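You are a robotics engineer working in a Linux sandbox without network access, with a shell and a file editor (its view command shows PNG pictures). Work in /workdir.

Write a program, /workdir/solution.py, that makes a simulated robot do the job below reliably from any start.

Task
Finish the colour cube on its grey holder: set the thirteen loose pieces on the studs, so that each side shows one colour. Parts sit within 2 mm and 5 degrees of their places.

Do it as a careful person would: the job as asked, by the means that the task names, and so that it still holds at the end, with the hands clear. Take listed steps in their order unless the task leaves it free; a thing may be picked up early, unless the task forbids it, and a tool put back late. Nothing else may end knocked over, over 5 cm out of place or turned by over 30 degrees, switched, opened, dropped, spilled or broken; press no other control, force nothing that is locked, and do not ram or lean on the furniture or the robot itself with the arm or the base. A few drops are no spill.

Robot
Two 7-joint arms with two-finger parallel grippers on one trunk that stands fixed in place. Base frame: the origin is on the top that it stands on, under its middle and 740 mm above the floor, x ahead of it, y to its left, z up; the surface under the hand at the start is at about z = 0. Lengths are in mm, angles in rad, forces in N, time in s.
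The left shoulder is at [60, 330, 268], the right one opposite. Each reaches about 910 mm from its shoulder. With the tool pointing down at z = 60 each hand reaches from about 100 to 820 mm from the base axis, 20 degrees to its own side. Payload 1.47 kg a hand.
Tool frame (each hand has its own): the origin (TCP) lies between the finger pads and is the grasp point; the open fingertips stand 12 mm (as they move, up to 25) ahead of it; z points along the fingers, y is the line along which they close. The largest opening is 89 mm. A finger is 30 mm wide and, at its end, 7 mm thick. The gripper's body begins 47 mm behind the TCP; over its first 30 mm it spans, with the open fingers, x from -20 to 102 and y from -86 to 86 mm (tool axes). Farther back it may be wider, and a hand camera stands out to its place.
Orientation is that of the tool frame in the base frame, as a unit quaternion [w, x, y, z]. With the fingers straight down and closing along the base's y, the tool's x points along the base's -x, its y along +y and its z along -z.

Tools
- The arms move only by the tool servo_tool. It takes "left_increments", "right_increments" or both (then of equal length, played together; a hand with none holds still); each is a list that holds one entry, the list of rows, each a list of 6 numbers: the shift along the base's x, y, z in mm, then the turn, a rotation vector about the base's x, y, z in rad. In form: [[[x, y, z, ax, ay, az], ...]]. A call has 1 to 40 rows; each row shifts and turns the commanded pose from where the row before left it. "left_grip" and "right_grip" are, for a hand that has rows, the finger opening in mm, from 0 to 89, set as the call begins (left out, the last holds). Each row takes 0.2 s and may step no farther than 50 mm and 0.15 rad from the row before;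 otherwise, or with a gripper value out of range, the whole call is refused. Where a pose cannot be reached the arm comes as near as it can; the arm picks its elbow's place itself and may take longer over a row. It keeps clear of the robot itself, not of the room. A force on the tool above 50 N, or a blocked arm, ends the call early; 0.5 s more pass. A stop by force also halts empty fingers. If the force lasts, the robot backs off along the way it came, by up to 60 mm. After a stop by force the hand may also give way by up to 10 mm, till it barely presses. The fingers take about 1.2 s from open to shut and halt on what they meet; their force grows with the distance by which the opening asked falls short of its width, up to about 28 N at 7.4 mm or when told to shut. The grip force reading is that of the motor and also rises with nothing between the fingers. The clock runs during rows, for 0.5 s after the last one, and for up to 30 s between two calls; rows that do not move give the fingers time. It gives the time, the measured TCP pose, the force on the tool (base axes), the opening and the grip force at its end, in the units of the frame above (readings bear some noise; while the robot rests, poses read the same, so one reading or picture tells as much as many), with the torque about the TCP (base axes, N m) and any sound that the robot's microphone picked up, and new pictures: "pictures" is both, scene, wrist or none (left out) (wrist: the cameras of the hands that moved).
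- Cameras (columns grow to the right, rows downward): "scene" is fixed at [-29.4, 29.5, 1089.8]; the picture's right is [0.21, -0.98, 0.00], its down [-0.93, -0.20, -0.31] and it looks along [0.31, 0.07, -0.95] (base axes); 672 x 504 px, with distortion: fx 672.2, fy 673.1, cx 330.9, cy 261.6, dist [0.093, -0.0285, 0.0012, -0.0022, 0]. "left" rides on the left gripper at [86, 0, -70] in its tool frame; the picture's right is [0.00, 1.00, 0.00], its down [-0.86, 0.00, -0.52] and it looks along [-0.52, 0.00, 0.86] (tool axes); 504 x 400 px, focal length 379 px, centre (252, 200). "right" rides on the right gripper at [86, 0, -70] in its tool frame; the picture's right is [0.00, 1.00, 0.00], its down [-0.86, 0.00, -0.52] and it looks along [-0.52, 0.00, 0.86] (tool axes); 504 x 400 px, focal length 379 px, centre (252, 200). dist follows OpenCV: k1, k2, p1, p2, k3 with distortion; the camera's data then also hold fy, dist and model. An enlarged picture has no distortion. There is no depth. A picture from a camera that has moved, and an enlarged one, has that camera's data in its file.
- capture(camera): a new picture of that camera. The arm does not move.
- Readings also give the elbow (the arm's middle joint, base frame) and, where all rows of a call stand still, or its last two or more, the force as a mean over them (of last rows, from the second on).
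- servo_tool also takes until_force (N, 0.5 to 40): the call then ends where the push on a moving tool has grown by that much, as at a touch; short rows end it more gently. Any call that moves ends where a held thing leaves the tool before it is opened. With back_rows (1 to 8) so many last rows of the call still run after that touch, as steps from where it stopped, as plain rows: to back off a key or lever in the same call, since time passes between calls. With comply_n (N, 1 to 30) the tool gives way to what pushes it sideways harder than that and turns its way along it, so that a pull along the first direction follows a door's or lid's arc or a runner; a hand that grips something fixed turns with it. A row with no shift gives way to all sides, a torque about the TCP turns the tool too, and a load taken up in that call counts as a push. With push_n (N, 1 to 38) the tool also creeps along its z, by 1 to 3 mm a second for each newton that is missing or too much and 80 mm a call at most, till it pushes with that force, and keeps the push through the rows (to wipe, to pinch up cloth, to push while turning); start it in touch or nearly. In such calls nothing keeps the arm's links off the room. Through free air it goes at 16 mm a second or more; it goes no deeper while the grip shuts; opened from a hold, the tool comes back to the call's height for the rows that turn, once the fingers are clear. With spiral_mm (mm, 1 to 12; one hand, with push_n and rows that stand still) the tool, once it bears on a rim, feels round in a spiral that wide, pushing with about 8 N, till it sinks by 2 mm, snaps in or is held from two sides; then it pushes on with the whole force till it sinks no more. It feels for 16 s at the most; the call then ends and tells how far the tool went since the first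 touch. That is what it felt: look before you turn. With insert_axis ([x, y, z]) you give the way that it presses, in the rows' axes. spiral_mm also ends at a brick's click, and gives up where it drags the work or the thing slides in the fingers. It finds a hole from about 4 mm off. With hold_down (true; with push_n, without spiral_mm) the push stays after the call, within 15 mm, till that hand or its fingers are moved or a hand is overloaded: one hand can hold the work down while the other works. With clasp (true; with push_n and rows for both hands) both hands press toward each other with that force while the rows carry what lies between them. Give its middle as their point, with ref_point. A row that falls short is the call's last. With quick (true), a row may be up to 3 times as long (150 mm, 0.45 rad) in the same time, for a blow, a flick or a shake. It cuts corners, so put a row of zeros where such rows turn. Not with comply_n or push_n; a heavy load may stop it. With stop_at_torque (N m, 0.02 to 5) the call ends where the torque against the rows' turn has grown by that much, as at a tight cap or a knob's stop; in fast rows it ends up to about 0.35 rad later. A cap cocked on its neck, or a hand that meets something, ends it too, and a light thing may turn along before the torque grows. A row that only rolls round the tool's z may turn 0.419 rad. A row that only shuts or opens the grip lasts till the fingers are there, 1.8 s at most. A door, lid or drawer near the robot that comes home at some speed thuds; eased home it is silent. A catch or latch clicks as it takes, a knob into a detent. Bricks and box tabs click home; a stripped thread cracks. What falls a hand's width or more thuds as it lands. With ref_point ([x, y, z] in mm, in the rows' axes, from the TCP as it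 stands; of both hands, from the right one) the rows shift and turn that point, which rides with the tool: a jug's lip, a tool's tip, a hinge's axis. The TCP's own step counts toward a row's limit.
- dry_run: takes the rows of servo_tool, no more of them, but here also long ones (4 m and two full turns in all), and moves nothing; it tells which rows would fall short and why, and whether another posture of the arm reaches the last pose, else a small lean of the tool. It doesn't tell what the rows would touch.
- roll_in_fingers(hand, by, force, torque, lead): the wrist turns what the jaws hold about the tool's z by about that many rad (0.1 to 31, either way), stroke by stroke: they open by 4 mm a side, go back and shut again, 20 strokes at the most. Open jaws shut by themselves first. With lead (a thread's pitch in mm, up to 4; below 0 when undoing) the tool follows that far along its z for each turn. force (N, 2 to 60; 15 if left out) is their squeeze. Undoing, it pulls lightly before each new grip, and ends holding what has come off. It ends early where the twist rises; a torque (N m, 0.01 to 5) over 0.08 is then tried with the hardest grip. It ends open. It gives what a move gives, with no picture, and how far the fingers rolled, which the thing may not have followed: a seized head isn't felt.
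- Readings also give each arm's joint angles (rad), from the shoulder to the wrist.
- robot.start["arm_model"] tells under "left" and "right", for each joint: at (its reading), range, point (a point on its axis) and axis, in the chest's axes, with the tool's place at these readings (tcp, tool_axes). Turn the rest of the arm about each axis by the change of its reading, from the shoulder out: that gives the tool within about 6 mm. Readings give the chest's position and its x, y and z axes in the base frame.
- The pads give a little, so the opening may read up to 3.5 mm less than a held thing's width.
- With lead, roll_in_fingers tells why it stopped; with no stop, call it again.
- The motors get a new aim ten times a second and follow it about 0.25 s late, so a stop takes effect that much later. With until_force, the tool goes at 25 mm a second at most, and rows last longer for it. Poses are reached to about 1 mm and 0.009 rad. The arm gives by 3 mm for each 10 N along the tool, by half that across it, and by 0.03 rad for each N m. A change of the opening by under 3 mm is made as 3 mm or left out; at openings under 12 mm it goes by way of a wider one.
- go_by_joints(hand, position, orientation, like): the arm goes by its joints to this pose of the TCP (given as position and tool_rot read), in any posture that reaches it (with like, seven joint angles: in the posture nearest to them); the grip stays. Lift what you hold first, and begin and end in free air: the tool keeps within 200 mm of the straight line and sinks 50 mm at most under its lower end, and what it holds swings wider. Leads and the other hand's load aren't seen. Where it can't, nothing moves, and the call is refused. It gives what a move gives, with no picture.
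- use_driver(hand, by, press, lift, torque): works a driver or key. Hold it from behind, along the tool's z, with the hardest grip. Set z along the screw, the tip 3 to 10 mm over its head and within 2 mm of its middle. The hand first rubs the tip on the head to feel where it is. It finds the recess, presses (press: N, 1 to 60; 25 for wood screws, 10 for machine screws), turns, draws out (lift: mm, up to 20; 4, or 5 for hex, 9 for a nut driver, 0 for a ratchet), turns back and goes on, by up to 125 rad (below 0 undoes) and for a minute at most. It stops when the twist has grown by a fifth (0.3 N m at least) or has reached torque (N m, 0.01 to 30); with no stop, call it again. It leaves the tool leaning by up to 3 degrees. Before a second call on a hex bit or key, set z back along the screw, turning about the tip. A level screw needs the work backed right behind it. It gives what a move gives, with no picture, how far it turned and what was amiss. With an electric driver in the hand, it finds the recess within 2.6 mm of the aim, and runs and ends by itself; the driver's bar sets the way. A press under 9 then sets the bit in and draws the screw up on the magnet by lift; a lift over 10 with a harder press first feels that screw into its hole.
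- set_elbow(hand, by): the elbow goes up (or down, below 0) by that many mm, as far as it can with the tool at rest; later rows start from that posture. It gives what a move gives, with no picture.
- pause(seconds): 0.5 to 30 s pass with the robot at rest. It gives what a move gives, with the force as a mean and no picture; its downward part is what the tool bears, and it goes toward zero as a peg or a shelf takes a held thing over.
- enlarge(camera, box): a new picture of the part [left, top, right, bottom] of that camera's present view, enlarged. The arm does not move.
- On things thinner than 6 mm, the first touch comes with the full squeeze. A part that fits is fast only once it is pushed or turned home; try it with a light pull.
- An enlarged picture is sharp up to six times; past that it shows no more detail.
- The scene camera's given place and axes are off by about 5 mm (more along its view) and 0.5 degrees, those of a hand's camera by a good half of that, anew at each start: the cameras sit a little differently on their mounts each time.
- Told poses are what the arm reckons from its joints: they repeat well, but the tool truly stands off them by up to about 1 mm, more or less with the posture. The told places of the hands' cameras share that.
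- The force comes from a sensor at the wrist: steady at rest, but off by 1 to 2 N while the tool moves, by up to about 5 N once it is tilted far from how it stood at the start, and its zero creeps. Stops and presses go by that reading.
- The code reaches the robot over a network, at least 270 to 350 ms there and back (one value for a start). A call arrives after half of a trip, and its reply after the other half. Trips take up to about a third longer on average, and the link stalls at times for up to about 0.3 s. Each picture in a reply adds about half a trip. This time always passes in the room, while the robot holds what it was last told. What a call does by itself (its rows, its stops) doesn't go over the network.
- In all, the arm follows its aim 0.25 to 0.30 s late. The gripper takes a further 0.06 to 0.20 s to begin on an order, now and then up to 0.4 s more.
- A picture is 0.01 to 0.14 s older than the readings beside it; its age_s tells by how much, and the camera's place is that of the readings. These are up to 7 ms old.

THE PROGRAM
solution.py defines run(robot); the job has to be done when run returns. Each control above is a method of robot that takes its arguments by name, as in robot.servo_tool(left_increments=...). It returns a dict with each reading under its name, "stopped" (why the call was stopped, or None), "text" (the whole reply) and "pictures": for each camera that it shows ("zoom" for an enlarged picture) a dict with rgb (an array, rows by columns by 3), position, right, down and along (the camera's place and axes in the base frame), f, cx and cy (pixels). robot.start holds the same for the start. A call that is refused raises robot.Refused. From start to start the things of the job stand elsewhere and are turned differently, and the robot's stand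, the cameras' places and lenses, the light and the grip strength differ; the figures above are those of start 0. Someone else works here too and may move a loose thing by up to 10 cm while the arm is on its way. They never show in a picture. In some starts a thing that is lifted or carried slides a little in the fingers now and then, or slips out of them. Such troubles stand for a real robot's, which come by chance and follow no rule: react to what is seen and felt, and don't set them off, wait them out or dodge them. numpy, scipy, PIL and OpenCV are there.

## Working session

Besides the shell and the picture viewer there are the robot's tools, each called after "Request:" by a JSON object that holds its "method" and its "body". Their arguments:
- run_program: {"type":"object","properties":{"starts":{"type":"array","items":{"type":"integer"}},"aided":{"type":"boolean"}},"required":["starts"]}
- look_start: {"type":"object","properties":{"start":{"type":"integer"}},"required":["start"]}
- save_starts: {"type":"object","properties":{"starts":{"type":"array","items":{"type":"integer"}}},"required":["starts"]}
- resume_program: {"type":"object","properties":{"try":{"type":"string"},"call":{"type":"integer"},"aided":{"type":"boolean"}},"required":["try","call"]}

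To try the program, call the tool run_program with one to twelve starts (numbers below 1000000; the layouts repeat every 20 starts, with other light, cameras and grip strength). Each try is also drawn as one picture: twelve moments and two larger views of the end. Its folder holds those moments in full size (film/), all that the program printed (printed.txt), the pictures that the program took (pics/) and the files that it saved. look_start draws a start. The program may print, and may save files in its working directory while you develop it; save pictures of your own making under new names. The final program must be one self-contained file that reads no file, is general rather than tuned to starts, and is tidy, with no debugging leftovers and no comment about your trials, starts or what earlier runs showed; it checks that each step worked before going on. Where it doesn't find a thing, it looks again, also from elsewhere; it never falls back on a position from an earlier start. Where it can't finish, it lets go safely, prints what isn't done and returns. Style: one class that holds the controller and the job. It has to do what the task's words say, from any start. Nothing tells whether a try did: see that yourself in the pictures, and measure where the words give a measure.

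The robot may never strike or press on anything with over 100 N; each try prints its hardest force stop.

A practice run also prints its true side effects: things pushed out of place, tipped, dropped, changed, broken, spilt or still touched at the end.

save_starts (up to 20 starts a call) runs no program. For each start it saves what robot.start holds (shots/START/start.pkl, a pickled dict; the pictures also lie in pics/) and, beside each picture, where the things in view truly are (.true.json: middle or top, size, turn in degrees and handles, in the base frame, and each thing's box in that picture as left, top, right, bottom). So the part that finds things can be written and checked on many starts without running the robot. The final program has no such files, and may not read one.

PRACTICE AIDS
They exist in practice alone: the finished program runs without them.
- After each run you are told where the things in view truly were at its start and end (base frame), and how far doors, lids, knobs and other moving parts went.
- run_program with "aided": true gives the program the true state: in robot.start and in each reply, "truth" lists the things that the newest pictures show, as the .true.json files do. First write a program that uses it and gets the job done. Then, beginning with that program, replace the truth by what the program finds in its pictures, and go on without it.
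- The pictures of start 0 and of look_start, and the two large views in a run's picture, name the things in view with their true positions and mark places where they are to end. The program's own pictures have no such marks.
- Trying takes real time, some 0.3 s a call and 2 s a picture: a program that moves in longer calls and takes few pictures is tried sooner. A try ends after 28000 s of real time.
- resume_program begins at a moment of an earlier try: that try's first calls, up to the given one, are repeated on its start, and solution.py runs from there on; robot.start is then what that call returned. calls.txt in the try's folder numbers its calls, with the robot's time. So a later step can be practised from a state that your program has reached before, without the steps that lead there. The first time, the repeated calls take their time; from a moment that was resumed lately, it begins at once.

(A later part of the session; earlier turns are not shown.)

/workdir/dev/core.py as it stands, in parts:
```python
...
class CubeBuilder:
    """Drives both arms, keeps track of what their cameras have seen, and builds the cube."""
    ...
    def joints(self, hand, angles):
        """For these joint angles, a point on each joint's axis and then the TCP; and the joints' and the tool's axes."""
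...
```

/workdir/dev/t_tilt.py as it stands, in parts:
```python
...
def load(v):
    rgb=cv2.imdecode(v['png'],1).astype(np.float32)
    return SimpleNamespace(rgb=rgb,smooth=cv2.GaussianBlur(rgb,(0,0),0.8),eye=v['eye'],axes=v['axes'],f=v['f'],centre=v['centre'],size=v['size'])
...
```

```bash
cd /workdir && sed -n 900,1352p dev/core.py
```

```text
            piece.attitude, piece.studded = self.layouts[cell][0][costs.argmin()], cell[2] == 1
            without = table.copy()
            without[row, column] = np.sort(costs)[1]
            margin = without[linear_sum_assignment(without)].sum() - table[match].sum()
            if costs.min() < 8 and margin > 5 and not piece.perched:
                piece.cell = cell

    def piece_for(self, cell):
        return next((piece for piece in self.pieces if piece.cell == cell), None)

    def plan_viewpoints(self):
        """Poses from which a hand can look down on the table round the cube, and what each of them covers."""
        for hand in HANDS:
            origin = self.cube[hand][0]
            for offset, yaw in itertools.product(grid(480, 80), np.arange(8) * QUARTER / 2):
                pose = np.r_[(origin + offset)[:2], SURVEY_HEIGHT, yaw, 0]
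                own_side = pose[1] * np.sign(self.shoulder(hand)[1]) > -100
                if own_side and offset[0] < 250 and abs(offset[1]) < 450 and pose[0] > 170 and self.strain(hand, pose) < 0.5:
                    view = self.camera(hand, pose[:3], tool_axes(pose))
                    screens = hand_boxes(pose[:3], tool_axes(pose), WIDE)[:6] + [(origin + 50 * UP, np.eye(3), np.full(3, 42))]
                    self.viewpoints.append(SimpleNamespace(hand=hand, pose=pose, view=view, novelty=1.0,
                                                           covers=self.covered(view, screens)))

    def worth(self, viewpoint):
        """What a look from here promises, for the way that it takes."""
        worth = self.chance[viewpoint.covers].sum() * (1.0 if len(self.pieces) < len(self.wanted()) else 0.03)
        for piece in self.pieces:
            nearest = np.unravel_index(apart(MAP[COARSE], piece.centre).argmin(), self.chance.shape)
            if piece.cell is None and viewpoint.covers[nearest]:
                worth += 0.3 * face_quality(viewpoint.view, piece.centre, piece.axes) @ piece.wish
        effort = 1 + 0.4 * (viewpoint.hand != self.active) + apart(viewpoint.pose, self.pose(viewpoint.hand)) / 1500
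        return viewpoint.novelty * worth / effort

    def survey(self):
        """Looks round until every open cell has its piece, or no view promises anything more."""
        self.identify()
        for _ in range(20):
            if all(map(self.piece_for, self.wanted())) or any(piece.perched for piece in self.pieces):
                return
            best = max(self.viewpoints, key=self.worth)
            if self.worth(best) < 0.01:
                return
            self.use(best.hand)
            if self.swing(best.hand, best.pose):
                if self.opening(best.hand) < WIDE - 5:
                    self.grip(best.hand, WIDE)
                self.observe(best.hand)
            best.novelty = 0.0

    # Handling

    def room_map(self):
        """For each map point, how far it lies outside (or, below 0, inside) whatever is not known as bare table."""
        taken = cv2.morphologyEx((~self.free.all(0)).astype(np.uint8), cv2.MORPH_OPEN, np.ones((7, 7), np.uint8))
        outside, inside = (cv2.distanceTransform(mask, cv2.DIST_L2, 3) for mask in (1 - taken, taken))
        return (outside - inside) * MAP_STEP

    def clearance(self, hand, pose, room, piece=None, hold=None):
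        """The least gap between the hand, with what it has at `hold`, and anything but this piece."""
        tool = tool_axes(pose)
        load = [] if hold is None else [(pose[:3] + tool @ hold, tool, HALF)]
        points = box_points(hand_boxes(pose[:3], tool, READY) + load)
        gap = (sample(room, (points - MAP[0, 0])[:, 1::-1] / MAP_STEP) + 0.4 * points[:, 2]).min()
        others = [(other.centre, other.axes, HALF + [0, 0, 4]) for other in self.pieces if other is not piece]
        for box in self.cube_boxes(hand) + others:
            near = np.abs(points - box[0]).max(1) < np.linalg.norm(box[2]) + 15
            gap = box_distance(points[near], [box]).min(initial=gap)
        return min(gap, points[:, 2].min(), 15)

    @staticmethod
    def holding_pose(centre, yaw, lean, hold):
        """The pose in which a piece that sits at `hold` in the tool's frame is at `centre`."""
        pose = np.r_[centre, yaw, lean]
        return shifted(pose, -tool_axes(pose) @ hold)

    def setting_grasps(self, hand, piece, axes):
        """The grasps by the rim in which a hand can set an upright piece on its stud."""
        cell = piece.cell
        for face in stickers_of(cell) if cell[2] == 1 else range(4):
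            inward = 0 if cell[0] and cell[1] else -4 * FACES[face] @ cell
            hold = np.array([inward, 0, TIP - GRIP_DEPTH + HALF[2]])
            pose = self.holding_pose(piece.centre, heading(-axes @ FACES[face]), 0, hold)
            goal = self.over_seat(hand, cell, face, hold)
            if self.strain(hand, goal) < 1:
                cost = (0.9 * self.finger_meets_neighbour(cell, face) + 0.4 * (face not in stickers_of(cell))
                        + 2 * self.strain(hand, goal) + 0.15 * abs(self.twist(hand, goal) - self.twist(hand, pose)))
                yield SimpleNamespace(cost=cost, hand=hand, pose=pose, hold=hold, face=face, leans=None, skew=0)

    def moving_grasps(self, hand, piece, axes):
        """The grasps in which a hand can lay a piece down elsewhere; best are those that roll it toward upright."""
        top = axes[:, 2]
        for face, leans, (rank, hold), skew in itertools.product(range(6), LEANS, enumerate(HOLDS), (0, -0.3, 0.3)):
            normal = axes @ FACES[face]
            across = np.cross(normal, UP)
            roll = QUARTER * round((leans[1] - leans[0]) / QUARTER)
            gain = (turn(*across * roll) @ top - top)[2]
            useful = gain > 0.5 and hold[0] <= 0 if roll else not (piece.studded and abs(across @ top) > 0.6)
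            if useful and abs(normal[2]) < 0.72 and np.abs(unit(across) @ axes).max() > 0.85:
                cost = 20 - 10 * gain + abs(leans[0]) - 3 * abs(leans[1] - leans[0]) + 0.5 * rank + 3 * abs(skew)
                pose = self.holding_pose(piece.centre, heading(-normal) + skew, leans[0], hold)
                yield SimpleNamespace(cost=cost, hand=hand, pose=pose, hold=hold, face=face, leans=leans, skew=skew)

    def ways(self, piece):
        """Grasps that have room, best first: those that set the piece on its stud, then those that lay it down better."""
        axes = piece.axes @ piece.attitude
        room, grasps, ways = self.room_map(), [], {}
        for hand in HANDS:
            grasps += self.moving_grasps(hand, piece, axes)
            if piece.cell is not None and axes[2, 2] > 0.9:
                grasps += self.setting_grasps(hand, piece, axes)
        for way in grasps:
            way.key, way.strain = (piece.cell, way.hand, way.face, way.leans), self.strain(way.hand, way.pose)
            own, other = (apart(way.pose, self.shoulder(way.hand) * [1, side, 1]) for side in (1, -1))
            way.cost += (2 * way.strain + own / 500 + max(0, 200 - other) / 25 + 0.5 * (way.hand != self.active)
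                         + 3 * self.tried[way.key])
        for way in sorted(grasps, key=lambda way: way.cost):
            if way.strain < 1 and way.key not in ways and len(ways) < 16:
                gap = self.clearance(way.hand, way.pose, room, piece)
                if gap > 1.5:
                    way.cost += 4 / gap
                    ways[way.key] = way
        return sorted(ways.values(), key=lambda way: way.cost)

    def over_seat(self, hand, cell, face, hold):
        """The pose in which a piece hangs over its cell, clear of all studs, with this face toward the camera."""
        origin, axes = self.cube[hand]
        centre = cell_centre(origin, axes, cell) + axes @ [2 * cell[0], 2 * cell[1], PITCH + STUD + 5]
        return self.holding_pose(centre, heading(-axes @ FACES[face]), 0, hold)

    def finger_meets_neighbour(self, cell, face):
        across = FACES[(face + 1) % 4].astype(int)
        return tuple(cell + across) in self.built or tuple(cell - across) in self.built

    def pick(self, piece, way):
        """Takes a piece. Gives None where the arm can't get there, else whether the piece is in the hand."""
        hand, pose = way.hand, way.pose
        back = -45 * tool_axes(pose)[:, 2]
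        if not self.travel(hand, shifted(pose, back), READY, then=[pose]):
            return None
        cell, centre, axes = piece.cell, piece.centre, piece.axes
        if not piece.perched and self.examine(hand, centre) is not piece:
            self.forget(piece)
            self.expect_near(centre, 100)
            return False
        self.identify()
        if piece.cell != cell:
            return False
        pose = self.holding_pose(piece.centre, pose[3] + turn_between(axes, piece.axes)[2], pose[4], way.hold)
        if self.move(hand, [shifted(pose, back / 2)]) and self.move(hand, [pose], step=5, force=5):
            self.grip(hand, SQUEEZE)
            if self.holds(hand):
                self.forget(piece)
                self.grasp = way
                way.piece, way.axes = piece, tool_axes(pose).T @ turn(z=way.skew) @ piece.axes
                return True
            self.grip(hand, READY)
        self.move(hand, [shifted(pose, back)])
        if piece.perched:
            self.forget(piece)
        return False

    def holds(self, hand):
        return 21 < self.opening(hand) < 27

    def lose(self, hand):
        """Notes that the piece has left the hand about here."""
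        self.lost = True
        self.expect_near(self.tool(hand)[0], 70)
        self.move(hand, [at_height(self.pose(hand), max(TRAVEL_HEIGHT, self.pose(hand)[2]))])

    def laying_poses(self, way):
        """Poses in which the piece in the hand touches down on a free part of the table, handiest first."""
        hand, (taken, laid) = way.hand, way.leans or (0, 0)
        room, origin = self.room_map(), self.cube[hand][0]
        spots = MAP[COARSE].reshape(-1, 3) + HALF[2] * (np.cos(laid - taken) + abs(np.sin(laid - taken))) * UP
        free = np.min([room[COARSE].ravel(), apart(spots, origin) - 75,
                       *(3 * (apart(spots, self.shoulder(other)) - 265) for other in HANDS),
                       *(apart(spots, piece.centre) - 17 for piece in self.pieces)], 0)
        handy = origin + [0, 170 * np.sign(self.shoulder(hand)[1]), 0]
        for spot in spots[np.argsort(apart(spots, handy) / 6 - np.minimum(free, 70))[:30]]:
            for twist in (0, 0.7, -0.7, 1.4, -1.4, 2.1, -2.1):
                pose = self.holding_pose(spot, heading(spot - self.shoulder(hand)) + np.pi + twist, laid, way.hold)
                if self.strain(hand, pose) < 0.8 and self.clearance(hand, pose, room) > 2:
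                    yield pose

    def set_down(self, way):
        """Lays the piece in the hand on the table, or back where it was. Tells whether it stayed in the hand so long."""
        hand = way.hand
        for pose in [*itertools.islice(self.laying_poses(way), 12), way.pose]:
            if self.holds(hand) and self.travel(hand, shifted(pose, 20 * UP), then=[pose], hold=way.hold):
                self.move(hand, [shifted(pose, -6 * UP)], step=1.5, force=3)
                if self.holds(hand):
                    spot = self.tool(hand)[0] + tool_axes(pose) @ way.hold
                    self.grip(hand, READY)
                    self.move(hand, [shifted(self.pose(hand), -45 * tool_axes(pose)[:, 2])], step=10)
                    self.note_laid(way, pose, np.r_[spot[:2], HALF[2]])
                    return True
        if self.holds(hand):
            raise RuntimeError("the arm finds no way to lay its piece down")
        return False

    def note_laid(self, way, pose, spot):
        """Looks at a piece that was just laid down; if it lies as expected, the colours seen before still count."""
        piece = self.add_piece(spot, turn(z=pose[3]))
        roll = nearest_cube_turn(piece.axes.T @ tool_axes(pose) @ way.axes)
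        faces = (FACES @ roll.T @ FACES.T).argmax(1)
        piece.colours = [(faces[face], colour, 0.7 * quality) for face, colour, quality in way.piece.colours]
        if self.examine(way.hand, spot) is not piece:
            self.forget(piece)
            self.expect_near(spot, 30)

    def look_in_hand(self, hand, cell, face, hold, tilt):
        """Where the piece sits in the tool's frame and how far it is tipped there, given where it was last.

        Gives None where it isn't made out or doesn't show the colours that it should.
        """
        position, tool = self.tool(hand)
        view, screens, palette = self.picture(hand, position + tool @ hold, 46), self.fingers(hand), self.palette()

        def model(centre, axes):
            return clear_edges(view, sticker_edges(view.eye, centre, axes, stickers_of(cell), palette), screens)

        upright = tool @ np.array([FACES[face], np.cross(-UP, FACES[face]), -UP])
        for tilts, shifts in (([tilt], grid(5, 0.5, tool.T[2:])), (np.arange(-6, 7) / 20, grid(7, 0.5, tool.T[::2]))):
            attitudes = [turn(*tool[:, 1] * angle) @ upright for angle in tilts]
            _, centre, axes = search(view, model, position + tool @ hold, attitudes, shifts, 0.4)
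            support, centre, axes = refine(view, model, centre, axes, np.array([1, 0.7, 1.5, 0.01, 0.03, 0.01]), tool)
            if support > 0.75 and self.colours_match(view, centre, axes, cell, screens):
                return (centre - position) @ tool, turn_between(upright, axes) @ tool[:, 1]
        return None

    def colours_match(self, view, centre, axes, cell, screens):
        """Whether no side sticker in view has clearly another colour than the piece for this cell should show."""
        quality = face_quality(view, centre, axes)
        for face in set(stickers_of(cell)) - {TOP}:
            colour = face_colour(view, centre, axes, face, screens) if quality[face] > 0.3 else None
            if colour is not None:
                costs = colour_costs(colour, self.palette()[:BLANK])
                if costs[face] > costs.min() + 4:
                    return False
        return True

    def lower(self, cell, way, hold, tilt):
        """Brings the piece down onto its stud from above, looking at it on the way. Tells whether it may be let go."""
        hand, (origin, axes) = way.hand, self.cube[way.hand]
        seat, yaw = cell_centre(origin, axes, cell), heading(-axes @ FACES[way.face])
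        aside, ready = 2.0 * axes @ [cell[0], cell[1], 0], seat + (STUD + 3) * UP

        def go(centre, **options):
            return self.move(hand, [self.holding_pose(centre, yaw, -tilt * (abs(tilt) > 0.075), hold)], **options)

        if not (go(seat + aside + (PITCH + 5) * UP, step=10) and go(ready + aside, step=3, force=3)):
            return False
        go(ready, step=1)
        grasp = self.look_in_hand(hand, cell, way.face, hold, tilt) if self.holds(hand) else None
        if grasp is None or abs(grasp[0][0] - hold[0]) > 1.2 or abs(grasp[1] - tilt) > 0.08:
            return False
        position, tool = self.tool(hand)
        error = (ready - position - tool @ hold) * [1, 1, 0]
        if np.linalg.norm(error) > 1:
            self.move(hand, [shifted(self.pose(hand), 0.5 * error)])
        self.move(hand, [shifted(self.pose(hand), -(STUD + 4) * UP)], step=1, force=3)
        position, tool = self.tool(hand)
        short, depth = (position + tool @ grasp[0] - seat)[2], TIP + HALF[2] - grasp[0][2]
        return self.holds(hand) and short < (max(depth, STUD) + 2 if self.finger_meets_neighbour(cell, way.face) else STUD - 0.5)

    def place(self, cell, way):
        """Carries the piece in the hand to its cell and lets it go on the stud. Tells whether it got so far."""
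        hand, above = way.hand, self.over_seat(way.hand, cell, way.face, way.hold)
        if not self.travel(hand, above, then=[shifted(above, -40 * UP)], hold=way.hold):
            return False
        grasp = way.hold, 0.0
        for _ in range(3):
            grasp = self.look_in_hand(hand, cell, way.face, *grasp) if self.holds(hand) else None
            if grasp is None or np.abs(grasp[0] - way.hold).max() > 4.5 or abs(grasp[1]) > 0.15:
                return False
            if self.lower(cell, way, *grasp):
                self.grip(hand, LET_GO)
                self.move(hand, [shifted(self.pose(hand), 15 * UP)], step=5)
                return True
            self.move(hand, [at_height(self.pose(hand), above[2])], step=5)
        return False

    def locate_cube(self, hand, view):
        """The cube's place and axes as this view shows them."""
        def model(origin, axes):
            return cube_edges(view, self.built, self.fingers(hand), origin, axes)

        support, *found = refine(view, model, *self.cube[hand], np.array([1.5, 1.5, 0.7, 0.002, 0.002, 0.01]))
        return found if support > 0.4 else self.cube[hand]

    def seated(self, hand, view, cube, cell):
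        """Whether a view shows the piece of this cell in its place, with the right colours outward."""
        seat, palette = cell_centre(*cube, cell), self.palette()
        screens = self.fingers(hand) + self.cube_boxes(hand, cell)

        def model(centre, axes):
            return clear_edges(view, sticker_edges(view.eye, centre, axes, stickers_of(cell), palette), screens)

        support, centre, axes = refine(view, model, seat, cube[1], np.array([1, 1, 0.7, 0.02, 0.02, 0.05]))
        return (support > 0.7 and np.linalg.norm(centre - seat) < 3 and np.linalg.norm(turn_between(cube[1], axes)) < 0.085
                and self.colours_match(view, centre, axes, cell, screens))

    def check(self, hand, cell):
        """Looks at a cell from outside and tells whether its piece is home."""
        origin, axes = self.cube[hand]
        seat = cell_centre(origin, axes, cell)
        pose = np.r_[seat[:2], TRAVEL_HEIGHT, heading(-axes @ cell) if any(cell[:2]) else self.pose(hand)[3], 0]
        pose = self.with_twist(hand, pose, np.clip(self.twist(hand, pose), 0.3 - MAX_TWIST, MAX_TWIST - 0.3))
        pose = shifted(pose, 40 * tool_axes(pose)[:, 0])
        self.move(hand, [at_height(self.pose(hand), TRAVEL_HEIGHT)], WIDE)
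        self.travel(hand, pose)
        view = self.picture(hand, seat, 90)
        return self.seated(hand, view, self.locate_cube(hand, view), cell)

    def side_pose(self, hand, side, height, back):
        """A pose from which the camera looks down at one side of the cube."""
        origin, axes = self.cube[hand]
        out = axes @ FACES[side]
        return np.r_[(origin + back * out)[:2], height, heading(-out), 0]

    def inspect(self, cells, height=165):
        """Looks at the cube from all sides. Notes pieces that lie on it, and gives those of the cells that are right."""
        right = set()
        for side in range(4):
            poses = {hand: self.side_pose(hand, side, height, 80) for hand in HANDS}
            for hand in sorted(HANDS, key=lambda hand: self.strain(hand, poses[hand]) + 0.7 * (hand != self.active)):
                if self.strain(hand, poses[hand]) < 1 and self.travel(hand, poses[hand], WIDE):
                    view = self.picture(hand, self.cube[hand][0] + 55 * UP, 170)
                    cube = self.locate_cube(hand, view)
                    right.update(cell for cell in cells if (side in stickers_of(cell) or not any(cell[:2]))
                                 and self.seated(hand, view, cube, cell))
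                    self.note_perched(hand, view, right)
                    break
        return right

    def note_perched(self, hand, view, seated=()):
        """Finds by their stickers the loose pieces that lie on the cube or its holder."""
        origin, axes = self.cube[hand]
        screens, bearers = self.fingers(hand), self.cube_boxes(hand)
        known = [(cell_centre(origin, axes, cell), axes, HALF) for cell in [*self.built, *seated]]
        self.pieces = [piece for piece in self.pieces if box_distance(piece.centre[None], known)[0] > 0]
        known += [(piece.centre, piece.axes, HALF) for piece in self.pieces if not piece.perched]

        def model(centre, attitude):
            edges = [body_edges(view.eye, centre, attitude, ANY_CONTRAST),
                     sticker_edges(view.eye, centre, attitude, [TOP])]
            return clear_edges(view, np.concatenate(edges), screens)

        for sticker, attitudes in sticker_poses(view):
            if blocked(view.eye, sticker[None], known, 1.01)[0] or box_distance(sticker[None], bearers)[0] > 45:
                continue
            fits = [refine(view, model, sticker - HALF[2] * attitude[:, 2], attitude, np.repeat([3, 0.12], 3))
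                    for attitude in attitudes]
            support, centre, attitude = max(fits, key=lambda fit: fit[0])
            colour = face_colour(view, centre, attitude, TOP, screens)
            coloured = colour is not None and colour_costs(colour, self.palette()).argmin() != BLANK
            borne = centre[2] > HALF[2] + 1.5 and box_distance(centre[None], bearers)[0] < 23
            if support > 0.7 and coloured and borne and box_distance(centre[None], bearers + known)[0] > 2:
                self.add_perched(centre, attitude, support)

    def handle(self, piece):
        """Sets a piece on its stud or, where that can't be done from where it lies, lays it down better.

        Tells whether there was any way to get at it.
        """
        cell = piece.cell
        for way in self.ways(piece)[:12]:
            self.tried[way.key] += 1
            taken = self.pick(piece, way)
            if taken and way.leans is None and self.place(cell, way):
                if self.check(way.hand, cell):
                    self.built.append(cell)
                else:
                    self.lose(way.hand)
            elif taken and not (self.holds(way.hand) and self.set_down(way)):
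                self.lose(way.hand)
            if taken is not None:
                return True
        return False

    def advance(self, cell):
        """Takes one step toward filling a cell. A piece that is hemmed in has its neighbour moved, or less margin."""
        self.survey()
        if self.lost and sum(not piece.perched for piece in self.pieces) < len(self.wanted()):
            self.built += self.inspect([cell])
            self.identify()
            if cell in self.built:
                return
        perched = [piece for piece in self.pieces if piece.perched]
        piece = perched[0] if perched else self.piece_for(cell) or self.piece_for(None)
        if piece is None:
            self.lost = True
            self.expect_near(self.cube[self.active][0], 250)
        elif not self.handle(piece):
            near = min(self.pieces, key=lambda other: apart(other.centre, piece.centre) + 99 * (other is piece))
            near.cell = None
            if near is piece or apart(near.centre, piece.centre) > 55 or not self.handle(near):
                self.forget(piece)
                self.expect_near(piece.centre, 30)
                self.free |= apart(MAP, piece.centre) < 38

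    def prepare(self):
        """Learns where the side wall and the cube are, and how the cameras sit."""
        self.move("left", [np.r_[self.pose("left")[:3], QUARTER, 0]])
        self.overview("left")
        for hand in HANDS:
            self.park(hand)
        origin, axes = self.find_cube()
        self.free |= apart(MAP, origin) < 120
        for hand in reversed(HANDS):
            self.calibrate(hand, origin, axes)
        area = (apart(MAP[COARSE], origin) < 450) & (np.abs(MAP[COARSE][..., 0] - origin[0]) < 220)
        self.chance = len(ORDER) * area / area.sum()
        self.plan_viewpoints()

    def build(self):
        """Fills the cells layer by layer, and once more those that the last look round doesn't bear out."""
        self.prepare()
        for _ in range(3):
            for cell in self.wanted():
                for _ in range(9):
                    if cell not in self.built and cell[2] == self.wanted()[0][2]:
                        self.advance(cell)
            placed = [cell for cell in ORDER if cell in self.built]
            right = self.inspect(placed)
            right |= {cell for cell in placed if cell not in right and self.check(self.active, cell)}
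            self.built = GIVEN + list(right)
            if not self.wanted():
                return
            self.lost = True

    def withdraw(self):
        """Lays down what a hand still holds and takes the hands clear."""
        if self.grasp is not None and self.holds(self.grasp.hand):
            with suppress(RuntimeError, self.robot.Refused):
                self.set_down(self.grasp)
        if self.active is not None:
            with suppress(RuntimeError, self.robot.Refused):
                self.park(self.active)

    def run(self):
        try:
            self.build()
        except (RuntimeError, self.robot.Refused) as error:
            print(f"Stopped early: {error}.")
        self.withdraw()
        print(f"Not done: the cells (x, y, layer) {self.wanted()}." if self.wanted() else "The cube is finished.")


def run(robot):
    CubeBuilder(robot).run()
```

```bash
cd /workdir && cat dev/tail.py; cat dev/ed.py; ls runs | tail -30
```

```text
# ---- development harness
import sys, pickle, time, traceback
np.set_printoptions(precision=1, suppress=True, linewidth=250)
_L = SimpleNamespace(me=None, lines=[], fits=[], views=[], n=0, truth=None, t=0.0, short=[], moves=[], last=None)
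def _say(*a, loud=False):
    line = f"[{_L.n} {_L.t:.0f}] " + " ".join(str(np.round(x, 2)) if isinstance(x, (float, np.floating)) else str(x) for x in a)
    _L.lines.append(line)
    if loud: _L.short.append(line)
def _stack(): 
    f, out = sys._getframe(2), []
    while f and len(out) < 12:
        if not f.f_code.co_name.startswith(("_", "<")): out.append(f.f_code.co_name)
        f = f.f_back
    return out
class _Robot:
    def __init__(s, r): s.r = r; s.start = r.start; s.Refused = r.Refused
    def __getattr__(s, name):
        def _call(**k):
            _L.n += 1
            if _L.n == 1300: raise RuntimeError("call budget")
            try: out = getattr(s.r, name)(**k)
            except s.r.Refused as e: _say("REFUSED", name, _stack()[:3], str(e)[:150]); raise
            _L.t = out.get("t", _L.t)
            if out.get("truth") is not None and out.get("pictures"): _L.truth = out["truth"]
            if name == "dry_run":
                if "fall short" in out["text"]: _say("dry", _stack()[1:4], out["text"][:200])
            elif name in ("servo_tool", "go_by_joints"):
                h = k.get("hand") or ("left" if "left_increments" in k else "right")
                _L.moves.append(dict(n=_L.n, name=name, hand=h, k=k, before=(_L.last or s.start)[h + "_joint angles"], after=out[h + "_joint angles"], stopped=out["stopped"], pos=out[h + "_position"], who=_stack()[:4])); _L.last = out
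                extra = [x[:160] for x in out["text"].split("\n") if not x.startswith(("left", "right", "chest", "t:", "stopped", "truth", "stops so"))]
                _say("  ", "/".join(_stack()[:3]), h, out[h + "_position"], "o", out[h + "_opening"], "F", out[h + "_force"], (out["stopped"] or "")[:90], extra or "")
                if "leant" in out["text"]: _say("LEAN", _stack()[:3], extra, loud=True)
                if out["stopped"] and "until_force" not in k: _say("STOP", _stack()[:3], out[h + "_position"], out["stopped"][:70], loud=True)
            return out
        return _call
_refine = refine
def refine(view, model, origin, axes, freedom, frame=np.eye(3)):
    out = _refine(view, model, origin, axes, freedom, frame)
    who = [w for w in _stack() if w not in ("fit_loose_piece", "refine")][0]
    if who != "observe":
        edges = model(*out[1:]); _L.fits.append((who, _L.n, out[0], view.index, project(view, edges[:, 0])))
    if who not in ("observe", "examine", "note_perched"): _say("   fit", who, "q", out[0], out[1], "d", (out[1] - origin) @ frame, np.degrees(turn_between(axes, out[2]) @ frame))
    return out
def _wrap(name, show):
    f = getattr(CubeBuilder, name)
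    def _g(self, *a, **k):
        t = time.process_time(); out = f(self, *a, **k); show(self, out, *a, **k); return out
    setattr(CubeBuilder, name, _g)
def _pic(s, v, hand, *a):
    v.index = len(_L.views)
    _L.views.append(dict(png=cv2.imencode(".png", v.rgb.astype(np.uint8))[1], eye=v.eye, axes=v.axes, f=v.f, centre=v.centre, size=v.size, hand=hand, tool=s.tool(hand), opening=s.opening(hand), who=_stack()[:3], n=_L.n, args=a, truth=_L.truth, cube=s.cube.get(hand), built=list(s.built), locals={k: x for k, x in sys._getframe(2).f_locals.items() if k in ("cell", "face", "hold")}))
_wrap("picture", _pic)
def _near(p):
    T = [t for t in _L.truth or [] if "piece" in t["name"]]
    if not T: return ""
    t = min(T, key=lambda t: np.linalg.norm(t["centre"] - p)); return f'{t["name"][:4]} {np.array(t["centre"]) - p} yaw {t["yaw"]} tilt {t["tilt"]}'
def _labels(s, p):
    out = [""] * 6
    for f, c, q in p.colours: out[f] += "BKPTU."[colour_costs(c, s.palette()).argmin()]
    return ",".join(out)
_wrap("examine", lambda s, p, hand, c: _say("  examine", c, "NONE q" if p is None else f"{p.centre} {_labels(s, p)}", [f for f in _L.fits if f[0] == "examine"][-1][2], _near(c if p is None else p.centre)))
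_wrap("observe", lambda s, o, hand: _say("observed", len(s.pieces), "known", sum(p.cell is not None for p in s.pieces), "of", len(s.wanted()), "chance", s.chance.sum()))
_wrap("overview", lambda s, o, hand: _say("   wall", MAP[0, s.free[0].sum(0) > 10, 1].max(initial=0)))
_wrap("overhang", lambda s, o, hand, *p: o and _say("   overhang", o, _stack()[:4]))
_wrap("calibrate", lambda s, o, hand, *a: _say("cal", hand, s.cube[hand][0], np.degrees(heading(s.cube[hand][1][:, 0])), s.lens[hand].eye, loud=False))
_wrap("look_in_hand", lambda s, o, hand, cell, face, hold, tilt: _say("inhand", cell, face, None if o is None else (o[0] - hold, round(float(np.degrees(o[1])), 1)), _L.fits[-1][2], _near(s.tool(hand)[0]), loud=o is None or np.linalg.norm(o[0] - hold) > 2.5 or abs(o[1]) > 0.06))
_wrap("pick", lambda s, o, piece, way: _say("pick", way.key, way.pose[:3], o, way.hold, way.skew, loud=o is False or o and way.leans is not None))
_wrap("place", lambda s, o, cell, way: _say("place", cell, o))
_wrap("check", lambda s, o, hand, cell: _say("check", cell, o, _near(cell_centre(*s.cube[hand], cell)), loud=not o))
_wrap("add_perched", lambda s, o, c, axes, trust: _say("  perched", c, "tilt", np.degrees(np.arccos(min(np.abs(axes[2]).max(), 1))), "q", trust, _near(c)))
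_wrap("inspect", lambda s, o, cells, *a: _say("inspect", len(o), "of", len(cells), loud=len(o) != 13))
for _name in ("set_down", "lose"):
    if hasattr(CubeBuilder, _name): _wrap(_name, lambda s, o, *a, _name=_name: _say(_name, s.tool(s.active)[0], o, loud=o is False))
_INJECT = 0
_travel = CubeBuilder.travel
def _travel_drop(s, hand, goal, grip=None, then=(), hold=None):
    if _INJECT and hold is not None and _stack()[0] == "place" and _L.drops < 3 and _L.rng.random() < 0.3:
        _L.drops += 1
        ok = _travel(s, hand, shifted(goal, np.r_[_L.rng.normal(size=2) * _L.rng.choice([2, 15, 35]), 0]), grip, then, hold)
        if ok:
            _say("DROP at", s.tool(hand)[0] - s.cube[hand][0], "built", len(s.built) - len(GIVEN), loud=True); s.grip(hand, 32); s.grip(hand, SQUEEZE)
        return False
    return _travel(s, hand, goal, grip, then, hold)
CubeBuilder.travel = _travel_drop
def run(robot):
    _L.drops = 0; _L.rng = np.random.default_rng(int(robot.start["pictures"]["left"]["rgb"].sum()))
    t = time.time(); me = _L.me = CubeBuilder(_Robot(robot))
    try: me.run()
    except Exception as e: _say("EXC", traceback.format_exc(), loud=True)
    _say("palette", np.round(me.palette() * 100).tolist())
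    _say("END open", me.wanted(), "pics", len(_L.views), "real", round(time.time() - t), loud=True)
    open("trace.txt", "w").write("\n".join(_L.lines) + "\n"); pickle.dump((_L.views, _L.fits), open("views.pkl", "wb")); pickle.dump((_L.moves, me.free, {k: v for k, v in robot.start.items() if k != "pictures"}), open("moves.pkl", "wb"))
    print("\n".join(_L.short[-14:]))
import re
class Ed:
    def __init__(s,f='/workdir/dev/core.py'): s.f=f; s.s=open(f).read()
    def rep(s,a,b,n=1):
        assert s.s.count(a)==n,(s.s.count(a),a)
        s.s=s.s.replace(a,b)
    def method(s,name,new):
        m=re.search(r'(    @staticmethod\n)?    def %s\(self.*?(?=\n\n    (?:def |@|# )|\n\n\n)'%name,s.s,re.S); assert m,name
        s.s=s.s[:m.start()]+new.strip('\n')+s.s[m.end():]
    def func(s,name,new):
        m=re.search(r'^def %s\(.*?(?=\n\n\n)'%name,s.s,re.S|re.M); assert m,name
        s.s=s.s[:m.start()]+new.strip('\n')+s.s[m.end():]
    def save(s): open(s.f,'w').write(s.s)
013_start4
013_start5
013_start6
013_start8
013_start9
014_start10
014_start11
014_start12
014_start13
014_start16
014_start17
014_start8
014_start9
015_start0
015_start1
015_start10
015_start14
015_start15
015_start17
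015_start7
015_start9
016_start1
017_start0
017_start1
017_start11
017_start14
017_start15
017_start18
017_start19
017_start8
```

```bash
cd /workdir && awk -F'[][ ]' '$2>=140 && $2<=185' runs/017_start14/trace.txt | cut -c1-230
```

```text
[140 227]    move/go/lower left [316.9, -34.3, 97.3] o 24.4 F [0.2, 0.7, -0.3]  
[141 228]    move/go/lower left [315.2, -33.5, 97.9] o 24.4 F [0.8, -2.2, -0.6]  
[142 228]    fit look_in_hand q 1.0 [315.3 -35.1  67.6] d [ 0.2 -0.  -0.3] [ 0.1 -0.1 -0.1]
[142 228] inhand (1, -1, 1) 3 (array([ 0.2, -0. , -0.3]), -0.1) 1.0 stud [ -0.2  -0.5 -26.9] yaw -90.0 tilt 0
[143 231]    move/lower/place left [314.7, -33.4, 93.7] o 24.4 F [0.0, -0.9, 0.6] stopped in row 6 (left hand): the force on the tool changed by as much as was asked; the c 
[144 233]    grip/place/handle left [314.7, -32.0, 93.6] o 27.3 F [0.1, 0.5, -0.2]  
[145 234]    move/place/handle left [314.5, -32.9, 109.3] o 27.3 F [-0.3, 0.6, -0.4]  
[145 234] place (1, -1, 1) True
[146 236]    move/check/handle left [314.4, -32.7, 145.6] o 88.9 F [-0.4, 0.5, -0.2]  
[148 239]    move/travel/check left [343.0, -62.6, 145.6] o 88.9 F [-0.1, 0.2, 0.0]  
[149 239]    fit locate_cube q 0.96 [288.8 -10.4  -0. ] d [-0.5  0.1 -0.1] [ 0.  -0.1  0.1]
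[149 239]    fit seated q 1.0 [313.8 -35.3  55.1] d [-0.  -0.1 -0.4] [-0.2 -0.1  0.2]
[149 239] check (1, -1, 1) True stud [-0.4  0.3  3.4] yaw -90.0 tilt 0
[150 241]    move/swing/park left [342.4, -62.6, 225.8] o 88.9 F [-0.2, 0.3, -0.5]  
[151 243]    swing/park/use left [359.4, 330.7, 360.0] o 88.9 F [-0.3, 0.7, -0.8]  
[153 247]    move/travel/pick right [428.1, -200.6, 76.7] o 34.8 F [0.3, -0.3, 0.7]  
[154 247]   examine [ 447.  -203.5   12.2] [ 448.6 -205.6   12.5] .,,P,T,..., 1.0 stud [-0.6  0.6  4.5] yaw -9.0 tilt 0
[155 249]    move/pick/handle right [436.8, -203.8, 56.3] o 34.8 F [-0.2, -0.1, 0.0]  
[156 251]    move/pick/handle right [444.6, -204.9, 35.1] o 34.8 F [-0.4, 0.0, 0.6]  
[157 253]    grip/pick/handle right [444.4, -205.1, 35.0] o 24.4 F [-0.5, 0.1, 0.7]  
[157 253] pick ((-1, -1, 1), 'right', 3, (0.35, 0.35)) [ 443.3 -202.9   34.2] True [-4.  0. 22.] 0
[159 256]    move/travel/set_down right [399.6, -190.5, 54.4] o 24.4 F [0.4, -1.3, 0.7]  
[160 258]    move/set_down/handle right [397.6, -212.3, 38.5] o 24.4 F [-6.6, -5.3, -3.0] stopped in row 8 (right hand): the force on the tool passed its limit at 80 N (the reading 
[161 261]    grip/set_down/handle right [399.9, -223.7, 42.3] o 35.2 F [-0.4, -0.1, 0.6]  
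[162 263]    move/set_down/handle right [378.6, -231.7, 80.9] o 35.2 F [-0.7, 0.0, 0.6]  
[163 263]   examine [ 401.1 -210.9   12.5] NONE q 0.22 stud [-15.1 -21.1   4.5] yaw 19.0 tilt 0
[163 263] set_down [ 378.6 -231.7   80.9] True
[164 266]    move/swing/survey right [378.9, -232.4, 225.7] o 35.2 F [-0.5, 0.2, 0.6]  
[165 268]    swing/survey/advance right [368.9, -330.2, 279.9] o 35.2 F [-0.4, -0.1, 0.7]  
[166 270]    grip/survey/advance right [368.9, -330.4, 280.0] o 88.9 F [-0.2, -0.2, 0.4]  
[167 270]    wall 580.0
[168 270]   examine [ 385.7 -231.    12.6] [ 385.7 -230.8   12.4] ,,,P,., 1.0 stud [ 0.3 -1.2  4.6] yaw 19.0 tilt 0
[169 270]   examine [ 337.1 -283.3   12.4] [ 337.5 -283.4   12.3] ,,,.,U, 0.78 edge [ 0.5 -0.6 -0.3] yaw 109.0 tilt 0
[169 270] observed 11 known 8 of 11 chance 2.63
[170 276]    swing/survey/advance right [448.9, -11.4, 280.0] o 88.9 F [-0.4, -0.3, 0.5]  
[171 276]    wall 580.0
[172 276]   examine [ 337.5 -283.4   12.3] [ 337.2 -284.9   12.1] P,.,,.,UU, 0.87 edge [ 0.8  0.9 -0.1] yaw 109.0 tilt 0
[173 276]   examine [ 509.8 -136.9   12.5] NONE q 0.46 stud [-123.8  -95.1    4.5] yaw 19.0 tilt 0
[173 276] observed 11 known 9 of 11 chance 2.01
[174 281]    swing/park/use right [360.2, -332.1, 360.0] o 88.9 F [-0.2, -0.3, 0.3]  
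[175 282]    swing/survey/advance left [449.0, 390.3, 279.1] o 88.9 F [-0.1, 0.5, -0.3]  
[176 282]    wall 580.0
[177 282]   examine [333.8 173.5  12.1] [333.1 172.9  12.1] .,K,P,..,UUU, 0.89 corn [-0.1  0.1 -0.1] yaw -73.0 tilt 0
[178 282]   examine [499.8 187.6  12.5] NONE q 0.41 corn [ -67.8 -139.6   -0.5] yaw 89.0 tilt 0
[178 282] observed 11 known 11 of 11 chance 1.42
[179 287]    swing/park/use left [359.7, 330.1, 359.9] o 88.9 F [-0.2, 0.4, -0.3]  
[181 292]    move/travel/pick right [386.6, -231.8, 87.9] o 34.8 F [-0.8, -0.3, 0.5]  
[182 292]   examine [ 385.7 -230.8   12.4] [ 385.7 -231.8   12.5] ,,,PP,.., 1.0 stud [ 0.3 -0.2  4.5] yaw 19.0 tilt 0
[183 295]    move/pick/handle right [386.4, -232.4, 65.4] o 34.8 F [-0.4, -0.3, 0.5]  
[184 296]    move/pick/handle right [386.8, -232.2, 42.5] o 34.8 F [-0.5, -0.1, 0.5]  
[185 298]    grip/pick/handle right [386.8, -232.2, 42.7] o 24.4 F [-0.5, -0.3, 0.6]  
[185 298] pick ((-1, -1, 1), 'right', 2, None) [ 385.7 -230.8   42.4] True [ 0.  0. 30.] 0
```

```bash
cd /workdir && cat > dev/t_j6.py <<'E'
import pickle,glob,numpy as np
np.set_printoptions(precision=2,suppress=True,linewidth=200)
rows=[]
for f in sorted(glob.glob('runs/01[3-9]_start*/moves.pkl')+glob.glob('runs/02*_start*/moves.pkl')):
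    M,free,start=pickle.load(open(f,'rb'))
    for m in M:
        a=np.array(m['after'])
        if a[5]<0.36: rows.append((f.split('/')[1],m['n'],m['hand'],m['who'][:3],np.array(m['pos']).round(),a,(m['stopped'] or '')[:40]))
for r in rows: print(*r)
print(len(rows))
print(start['arm_model']['right']['range'])
E
python3 dev/t_j6.py | cut -c1-200 | tail -90
```

```text
013_start13 275 left ['move', 'travel', 'pick'] [ 151. -196.   77.] [ 0.8   0.35  0.56  2.28 -0.04  0.26 -0.47] 
013_start13 277 left ['move', 'pick', 'handle'] [ 148. -203.   57.] [ 0.86  0.41  0.5   2.25 -0.09  0.22 -0.43] 
013_start13 278 left ['move', 'pick', 'handle'] [ 146. -211.   35.] [ 0.92  0.48  0.44  2.22 -0.13  0.17 -0.4 ] 
013_start13 279 left ['grip', 'pick', 'handle'] [ 146. -211.   35.] [ 0.92  0.48  0.44  2.22 -0.13  0.17 -0.4 ] 
013_start13 281 left ['move', 'travel', 'set_down'] [328. 174.  55.] [ 0.52 -0.23  0.22  3.06  0.66 -0.04 -0.44] 
013_start13 282 left ['move', 'set_down', 'handle'] [328. 173.  35.] [ 1.   -0.11 -0.31  3.06  0.5  -0.18 -0.34] stopped in row 17 (left hand): the force
013_start13 283 left ['grip', 'set_down', 'handle'] [328. 173.  35.] [ 1.   -0.11 -0.31  3.06  0.5  -0.18 -0.34] 
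013_start13 284 left ['move', 'set_down', 'handle'] [315. 182.  78.] [ 0.31 -0.47  0.48  3.1   0.78  0.18 -0.48] 
014_start12 349 right ['move', 'travel', 'pick'] [479. -44.  66.] [-0.25  0.41  0.73  2.26 -2.49  0.15  2.19] 
014_start12 351 right ['move', 'pick', 'handle'] [492. -37.  49.] [-0.21  0.49  0.7   2.21 -2.48  0.19  2.15] 
014_start12 352 right ['move', 'pick', 'handle'] [504. -28.  31.] [-0.15  0.57  0.65  2.15 -2.49  0.21  2.14] 
014_start12 353 right ['grip', 'pick', 'handle'] [504. -28.  31.] [-0.15  0.57  0.65  2.15 -2.49  0.22  2.14] 
014_start12 354 right ['move', 'swing', 'travel'] [504. -28. 225.] [-1.4   0.17  1.92  2.43 -0.69  0.09  0.51] 
014_start9 528 left ['move', 'travel', 'set_down'] [268.  56.  51.] [-0.14 -1.22  1.72  2.88 -1.18 -0.12  2.78] 
014_start9 529 left ['move', 'set_down', 'handle'] [268.  56.  31.] [-0.16 -1.31  1.82  2.85 -1.12 -0.18  2.83] stopped in row 16 (left hand): the force
014_start9 530 left ['grip', 'set_down', 'handle'] [268.  56.  31.] [-0.16 -1.31  1.82  2.85 -1.12 -0.18  2.83] 
014_start9 531 left ['move', 'set_down', 'handle'] [229.  64.  52.] [ 0.04 -0.9   1.72  2.92 -1.1   0.22  2.72] 
015_start1 856 left ['move', 'travel', 'pick'] [496.  92.  88.] [-1.06 -1.03  1.89  2.44  0.45  0.19  1.1 ] 
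015_start1 857 left ['move', 'travel', 'pick'] [495.  93.  60.] [-1.12 -1.04  1.97  2.43  0.38  0.13  1.2 ] 
015_start1 859 left ['move', 'pick', 'handle'] [509.  99.  46.] [-1.21 -1.06  2.02  2.4   0.38  0.08  1.19] 
015_start1 860 left ['move', 'pick', 'handle'] [521. 106.  35.] [-1.28 -1.07  2.06  2.38  0.38  0.04  1.19] stopped in row 5 (left hand): the force 
015_start1 861 left ['move', 'pick', 'handle'] [494.  94.  60.] [-1.12 -1.04  1.97  2.44  0.38  0.13  1.19] 
015_start7 313 right ['move', 'travel', 'set_down'] [ 307. -144.   54.] [ 0.81 -0.24 -0.16  2.96  0.88  0.24 -1.54] 
015_start7 314 right ['move', 'set_down', 'handle'] [ 308. -144.   34.] [ 0.93 -0.13 -0.23  2.9   1.18  0.19 -1.79] stopped in row 17 (right hand): the forc
015_start7 315 right ['grip', 'set_down', 'handle'] [ 308. -144.   34.] [ 0.93 -0.13 -0.23  2.9   1.18  0.19 -1.8 ] 
015_start9 285 right ['move', 'pick', 'handle'] [ 448. -178.   32.] [ 0.58  0.17 -0.17  2.54 -0.85  0.35 -1.37] 
015_start9 286 right ['grip', 'pick', 'handle'] [ 448. -178.   32.] [ 0.58  0.17 -0.17  2.54 -0.85  0.35 -1.37] 
017_start14 153 right ['move', 'travel', 'pick'] [ 428. -201.   77.] [-0.34 -0.11  0.68  2.76 -0.55  0.19  1.04] 
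017_start14 155 right ['move', 'pick', 'handle'] [ 437. -204.   56.] [-0.48  0.03  0.73  2.68 -0.98  0.19  1.36] 
017_start14 156 right ['move', 'pick', 'handle'] [ 445. -205.   35.] [-0.44  0.17  0.66  2.61 -1.29  0.23  1.6 ] 
017_start14 157 right ['grip', 'pick', 'handle'] [ 444. -205.   35.] [-0.44  0.17  0.66  2.61 -1.29  0.23  1.6 ] 
017_start14 159 right ['move', 'travel', 'set_down'] [ 400. -190.   54.] [ 0.32 -0.06  0.13  2.89  0.21 -0.04 -0.16] 
017_start14 160 right ['move', 'set_down', 'handle'] [ 398. -212.   38.] [ 0.3  -0.01  0.1   2.9   0.23 -0.06 -0.17] stopped in row 8 (right hand): the force
017_start14 161 right ['grip', 'set_down', 'handle'] [ 400. -224.   42.] [ 0.28 -0.03  0.1   2.92  0.25 -0.08 -0.13] 
017_start14 162 right ['move', 'set_down', 'handle'] [ 379. -232.   81.] [ 0.16 -0.31  0.21  2.97  0.3   0.17 -0.15] 
35
[[-3.05433, 3.05433], [-2.02458, 2.05949], [-3.05433, 3.05433], [-0.05236, 3.15905], [-3.05433, 3.05433], [-1.65806, 3.10669], [-3.05433, 3.05433]]
```

```bash
cd /workdir && cat > dev/t_sing.py <<'E'
import pickle,glob,numpy as np,sys
sys.path.insert(0,'dev')
import core
from core import *
np.set_printoptions(precision=2,suppress=True,linewidth=200)
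rows=[]
for f in sorted(glob.glob('runs/01[3-9]_start*/moves.pkl')+glob.glob('runs/02*_start*/moves.pkl')):
    M,free,start=pickle.load(open(f,'rb'))
    me=CubeBuilder.__new__(CubeBuilder); me.robot=SimpleNamespace(start=start)
    for m in M:
        if m['who'][0]=='grip': continue
        a=np.array(m['after'])
        points,axes=me.joints(m['hand'],a)
        J=np.c_[np.cross(axes[:7], points[7] - points[:7]), 200 * axes[:7]].T
        s=np.linalg.svd(J,compute_uv=False)
        rows.append((s[-1],f.split('/')[1],m['n'],m['hand'],m['who'][:3],np.array(m['pos']).round(),a,(m['stopped'] or '')[:40]))
rows.sort(key=lambda r:r[0])
for r in rows[:50]: print(round(r[0],1),*r[1:])
print(len(rows),np.percentile([r[0] for r in rows],[0.1,0.5,1,2,5,10,25,50,75]))
E
python3 dev/t_sing.py | cut -c1-200
```

```text
3.3 017_start14 160 right ['move', 'set_down', 'handle'] [ 398. -212.   38.] [ 0.3  -0.01  0.1   2.9   0.23 -0.06 -0.17] stopped in row 8 (right hand): the force
7.8 017_start14 159 right ['move', 'travel', 'set_down'] [ 400. -190.   54.] [ 0.32 -0.06  0.13  2.89  0.21 -0.04 -0.16] 
11.3 013_start13 282 left ['move', 'set_down', 'handle'] [328. 173.  35.] [ 1.   -0.11 -0.31  3.06  0.5  -0.18 -0.34] stopped in row 17 (left hand): the force
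18.0 013_start13 281 left ['move', 'travel', 'set_down'] [328. 174.  55.] [ 0.52 -0.23  0.22  3.06  0.66 -0.04 -0.44] 
20.9 017_start15 167 left ['swing', 'travel', 'pick'] [ 453. -231.  226.] [ 0.95  0.92  0.03  0.67 -0.02  1.55 -2.11] 
21.2 014_start16 491 right ['swing', 'travel', 'pick'] [180. 345. 226.] [ 1.38  0.92  0.02  0.67 -0.02  1.55  1.31] 
21.2 015_start7 219 left ['move', 'go', 'lower'] [314.  15.  96.] [-0.45  0.01  1.34  2.46 -0.02  0.68 -0.66] 
22.4 015_start7 221 left ['move', 'lower', 'place'] [314.  15.  93.] [-0.44  0.04  1.33  2.46 -0.07  0.67 -0.63] stopped in row 5 (left hand): the force 
23.5 015_start7 218 left ['move', 'go', 'lower'] [316.  13.  96.] [-0.44  0.05  1.33  2.45 -0.07  0.68 -0.62] 
24.3 014_start9 534 left ['swing', 'survey', 'advance'] [530. 210. 280.] [ 1.62  0.13 -1.44  1.86  0.14  1.26  0.93] 
24.5 017_start14 155 right ['move', 'pick', 'handle'] [ 437. -204.   56.] [-0.48  0.03  0.73  2.68 -0.98  0.19  1.36] 
25.2 014_start10 450 right ['move', 'set_down', 'handle'] [ 335. -138.   36.] [-1.11  0.16  1.66  2.72 -0.38  0.46  0.28] stopped in row 15 (right hand): the forc
25.4 015_start7 314 right ['move', 'set_down', 'handle'] [ 308. -144.   34.] [ 0.93 -0.13 -0.23  2.9   1.18  0.19 -1.79] stopped in row 17 (right hand): the forc
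25.4 017_start14 153 right ['move', 'travel', 'pick'] [ 428. -201.   77.] [-0.34 -0.11  0.68  2.76 -0.55  0.19  1.04] 
26.0 015_start17 440 left ['move', 'travel', 'pick'] [ 216. -364.   87.] [ 1.17  1.15  0.49  0.72 -0.46  1.35  2.53] 
26.0 015_start9 318 left ['move', 'travel', 'pick'] [ 244. -357.   88.] [ 1.07  1.19  0.67  0.71 -0.62  1.38 -0.21] 
26.8 017_start15 315 left ['move', 'go', 'lower'] [262. -32. 115.] [-0.46 -0.18  1.52  2.4   0.26  0.76  2.45] 
27.1 017_start15 321 left ['move', 'place', 'handle'] [264. -35. 109.] [-0.59 -0.18  1.65  2.4   0.26  0.74  2.45] 
28.4 015_start9 320 left ['move', 'pick', 'handle'] [ 244. -357.   65.] [ 1.06  1.21  0.66  0.74 -0.63  1.33 -0.21] 
28.5 014_start9 528 left ['move', 'travel', 'set_down'] [268.  56.  51.] [-0.14 -1.22  1.72  2.88 -1.18 -0.12  2.78] 
29.3 015_start17 442 left ['move', 'pick', 'handle'] [ 216. -363.   66.] [ 1.16  1.16  0.48  0.77 -0.46  1.29  2.54] 
29.8 015_start7 223 left ['move', 'place', 'handle'] [314.  15. 109.] [-0.41 -0.1   1.31  2.45  0.15  0.73 -0.78] 
29.9 015_start9 321 left ['move', 'pick', 'handle'] [ 244. -358.   43.] [ 1.06  1.23  0.65  0.76 -0.63  1.29 -0.21] 
30.5 015_start9 189 left ['move', 'travel', 'pick'] [ 237. -356.   88.] [-1.51 -1.21  2.28  0.76  0.81  1.4   2.49] 
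30.9 014_start9 446 left ['move', 'pick', 'handle'] [286.  55.  34.] [-0.29  0.11  1.13  2.65 -0.23  0.45  1.72] 
31.1 014_start12 354 right ['move', 'swing', 'travel'] [504. -28. 225.] [-1.4   0.17  1.92  2.43 -0.69  0.09  0.51] 
31.3 014_start9 445 left ['move', 'pick', 'handle'] [287.  54.  57.] [-0.29 -0.07  1.19  2.65  0.14  0.53  1.45] 
31.3 014_start9 189 left ['move', 'travel', 'pick'] [ 237. -356.   88.] [-1.51 -1.21  2.28  0.77  0.81  1.4   2.49] 
31.3 017_start14 156 right ['move', 'pick', 'handle'] [ 445. -205.   35.] [-0.44  0.17  0.66  2.61 -1.29  0.23  1.6 ] 
31.4 015_start17 443 left ['move', 'pick', 'handle'] [ 216. -362.   43.] [ 1.14  1.2   0.53  0.79 -0.52  1.26  2.56] 
31.5 015_start7 313 right ['move', 'travel', 'set_down'] [ 307. -144.   54.] [ 0.81 -0.24 -0.16  2.96  0.88  0.24 -1.54] 
31.6 015_start9 191 left ['move', 'pick', 'handle'] [ 236. -357.   66.] [-1.51 -1.24  2.29  0.77  0.82  1.37  2.49] 
31.8 014_start9 529 left ['move', 'set_down', 'handle'] [268.  56.  31.] [-0.16 -1.31  1.82  2.85 -1.12 -0.18  2.83] stopped in row 16 (left hand): the force
31.8 015_start7 217 left ['move', 'go', 'lower'] [316.  13. 114.] [-0.4  -0.11  1.29  2.43  0.15  0.74 -0.78] 
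31.9 015_start9 289 right ['move', 'set_down', 'handle'] [ 232. -368.   33.] [ 0.38 -0.38 -1.52  2.97  0.34  0.83 -2.57] stopped in row 17 (right hand): the forc
32.6 017_start15 313 left ['move', 'travel', 'place'] [262. -33. 123.] [-0.39 -0.2   1.44  2.39  0.28  0.79  2.43] 
32.8 017_start15 316 left ['move', 'go', 'lower'] [262. -32.  96.] [-0.68 -0.2   1.74  2.42  0.3   0.71  2.42] 
33.4 015_start9 192 left ['move', 'pick', 'handle'] [ 236. -357.   44.] [-1.52 -1.25  2.35  0.8   0.78  1.31  2.49] 
33.6 014_start9 191 left ['move', 'pick', 'handle'] [ 237. -356.   66.] [-1.5  -1.23  2.28  0.8   0.82  1.35  2.48] 
34.5 014_start9 192 left ['move', 'pick', 'handle'] [ 236. -357.   44.] [-1.51 -1.25  2.34  0.81  0.79  1.3   2.48] 
35.3 015_start15 129 left ['move', 'check', 'handle'] [314. -34. 146.] [-0.28  0.08  1.25  2.26 -0.1   0.86  1.05] 
35.3 015_start15 558 left ['move', 'check', 'handle'] [260. -59. 146.] [-0.13  0.01  1.23  2.29 -0.02  0.85 -2.03] 
35.8 015_start15 550 left ['move', 'go', 'lower'] [258. -60. 141.] [-0.12  0.03  1.22  2.29 -0.04  0.84 -2.01] 
35.8 015_start15 548 left ['move', 'travel', 'place'] [259. -60. 149.] [-0.12 -0.    1.22  2.29  0.01  0.86 -2.05] 
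35.8 014_start9 268 left ['move', 'swing', 'survey'] [430.  23. 225.] [-1.1  -0.23  1.71  2.    0.25  1.12  1.58] 
35.8 017_start15 141 left ['move', 'check', 'handle'] [314. -35. 145.] [-0.27  0.09  1.25  2.26 -0.11  0.86  1.05] 
36.1 015_start7 226 left ['move', 'travel', 'check'] [343. -13. 145.] [-0.83 -0.24  1.67  2.26  0.3   0.89 -0.12] 
36.4 017_start15 317 left ['move', 'go', 'lower'] [264. -35.  96.] [-0.71 -0.21  1.77  2.41  0.32  0.71  2.41] 
36.6 017_start0 288 right ['move', 'pick', 'handle'] [159. -15.  43.] [ 0.21 -0.13  1.1   2.75  0.26  0.47  1.64] 
36.7 015_start15 560 left ['move', 'travel', 'check'] [226. -60. 146.] [-0.12 -0.14  1.27  2.34  0.17  0.85 -2.1 ] 
9584 [24.44 36.61 46.11 52.4  59.94 67.91 78.72 88.27 99.95]
```

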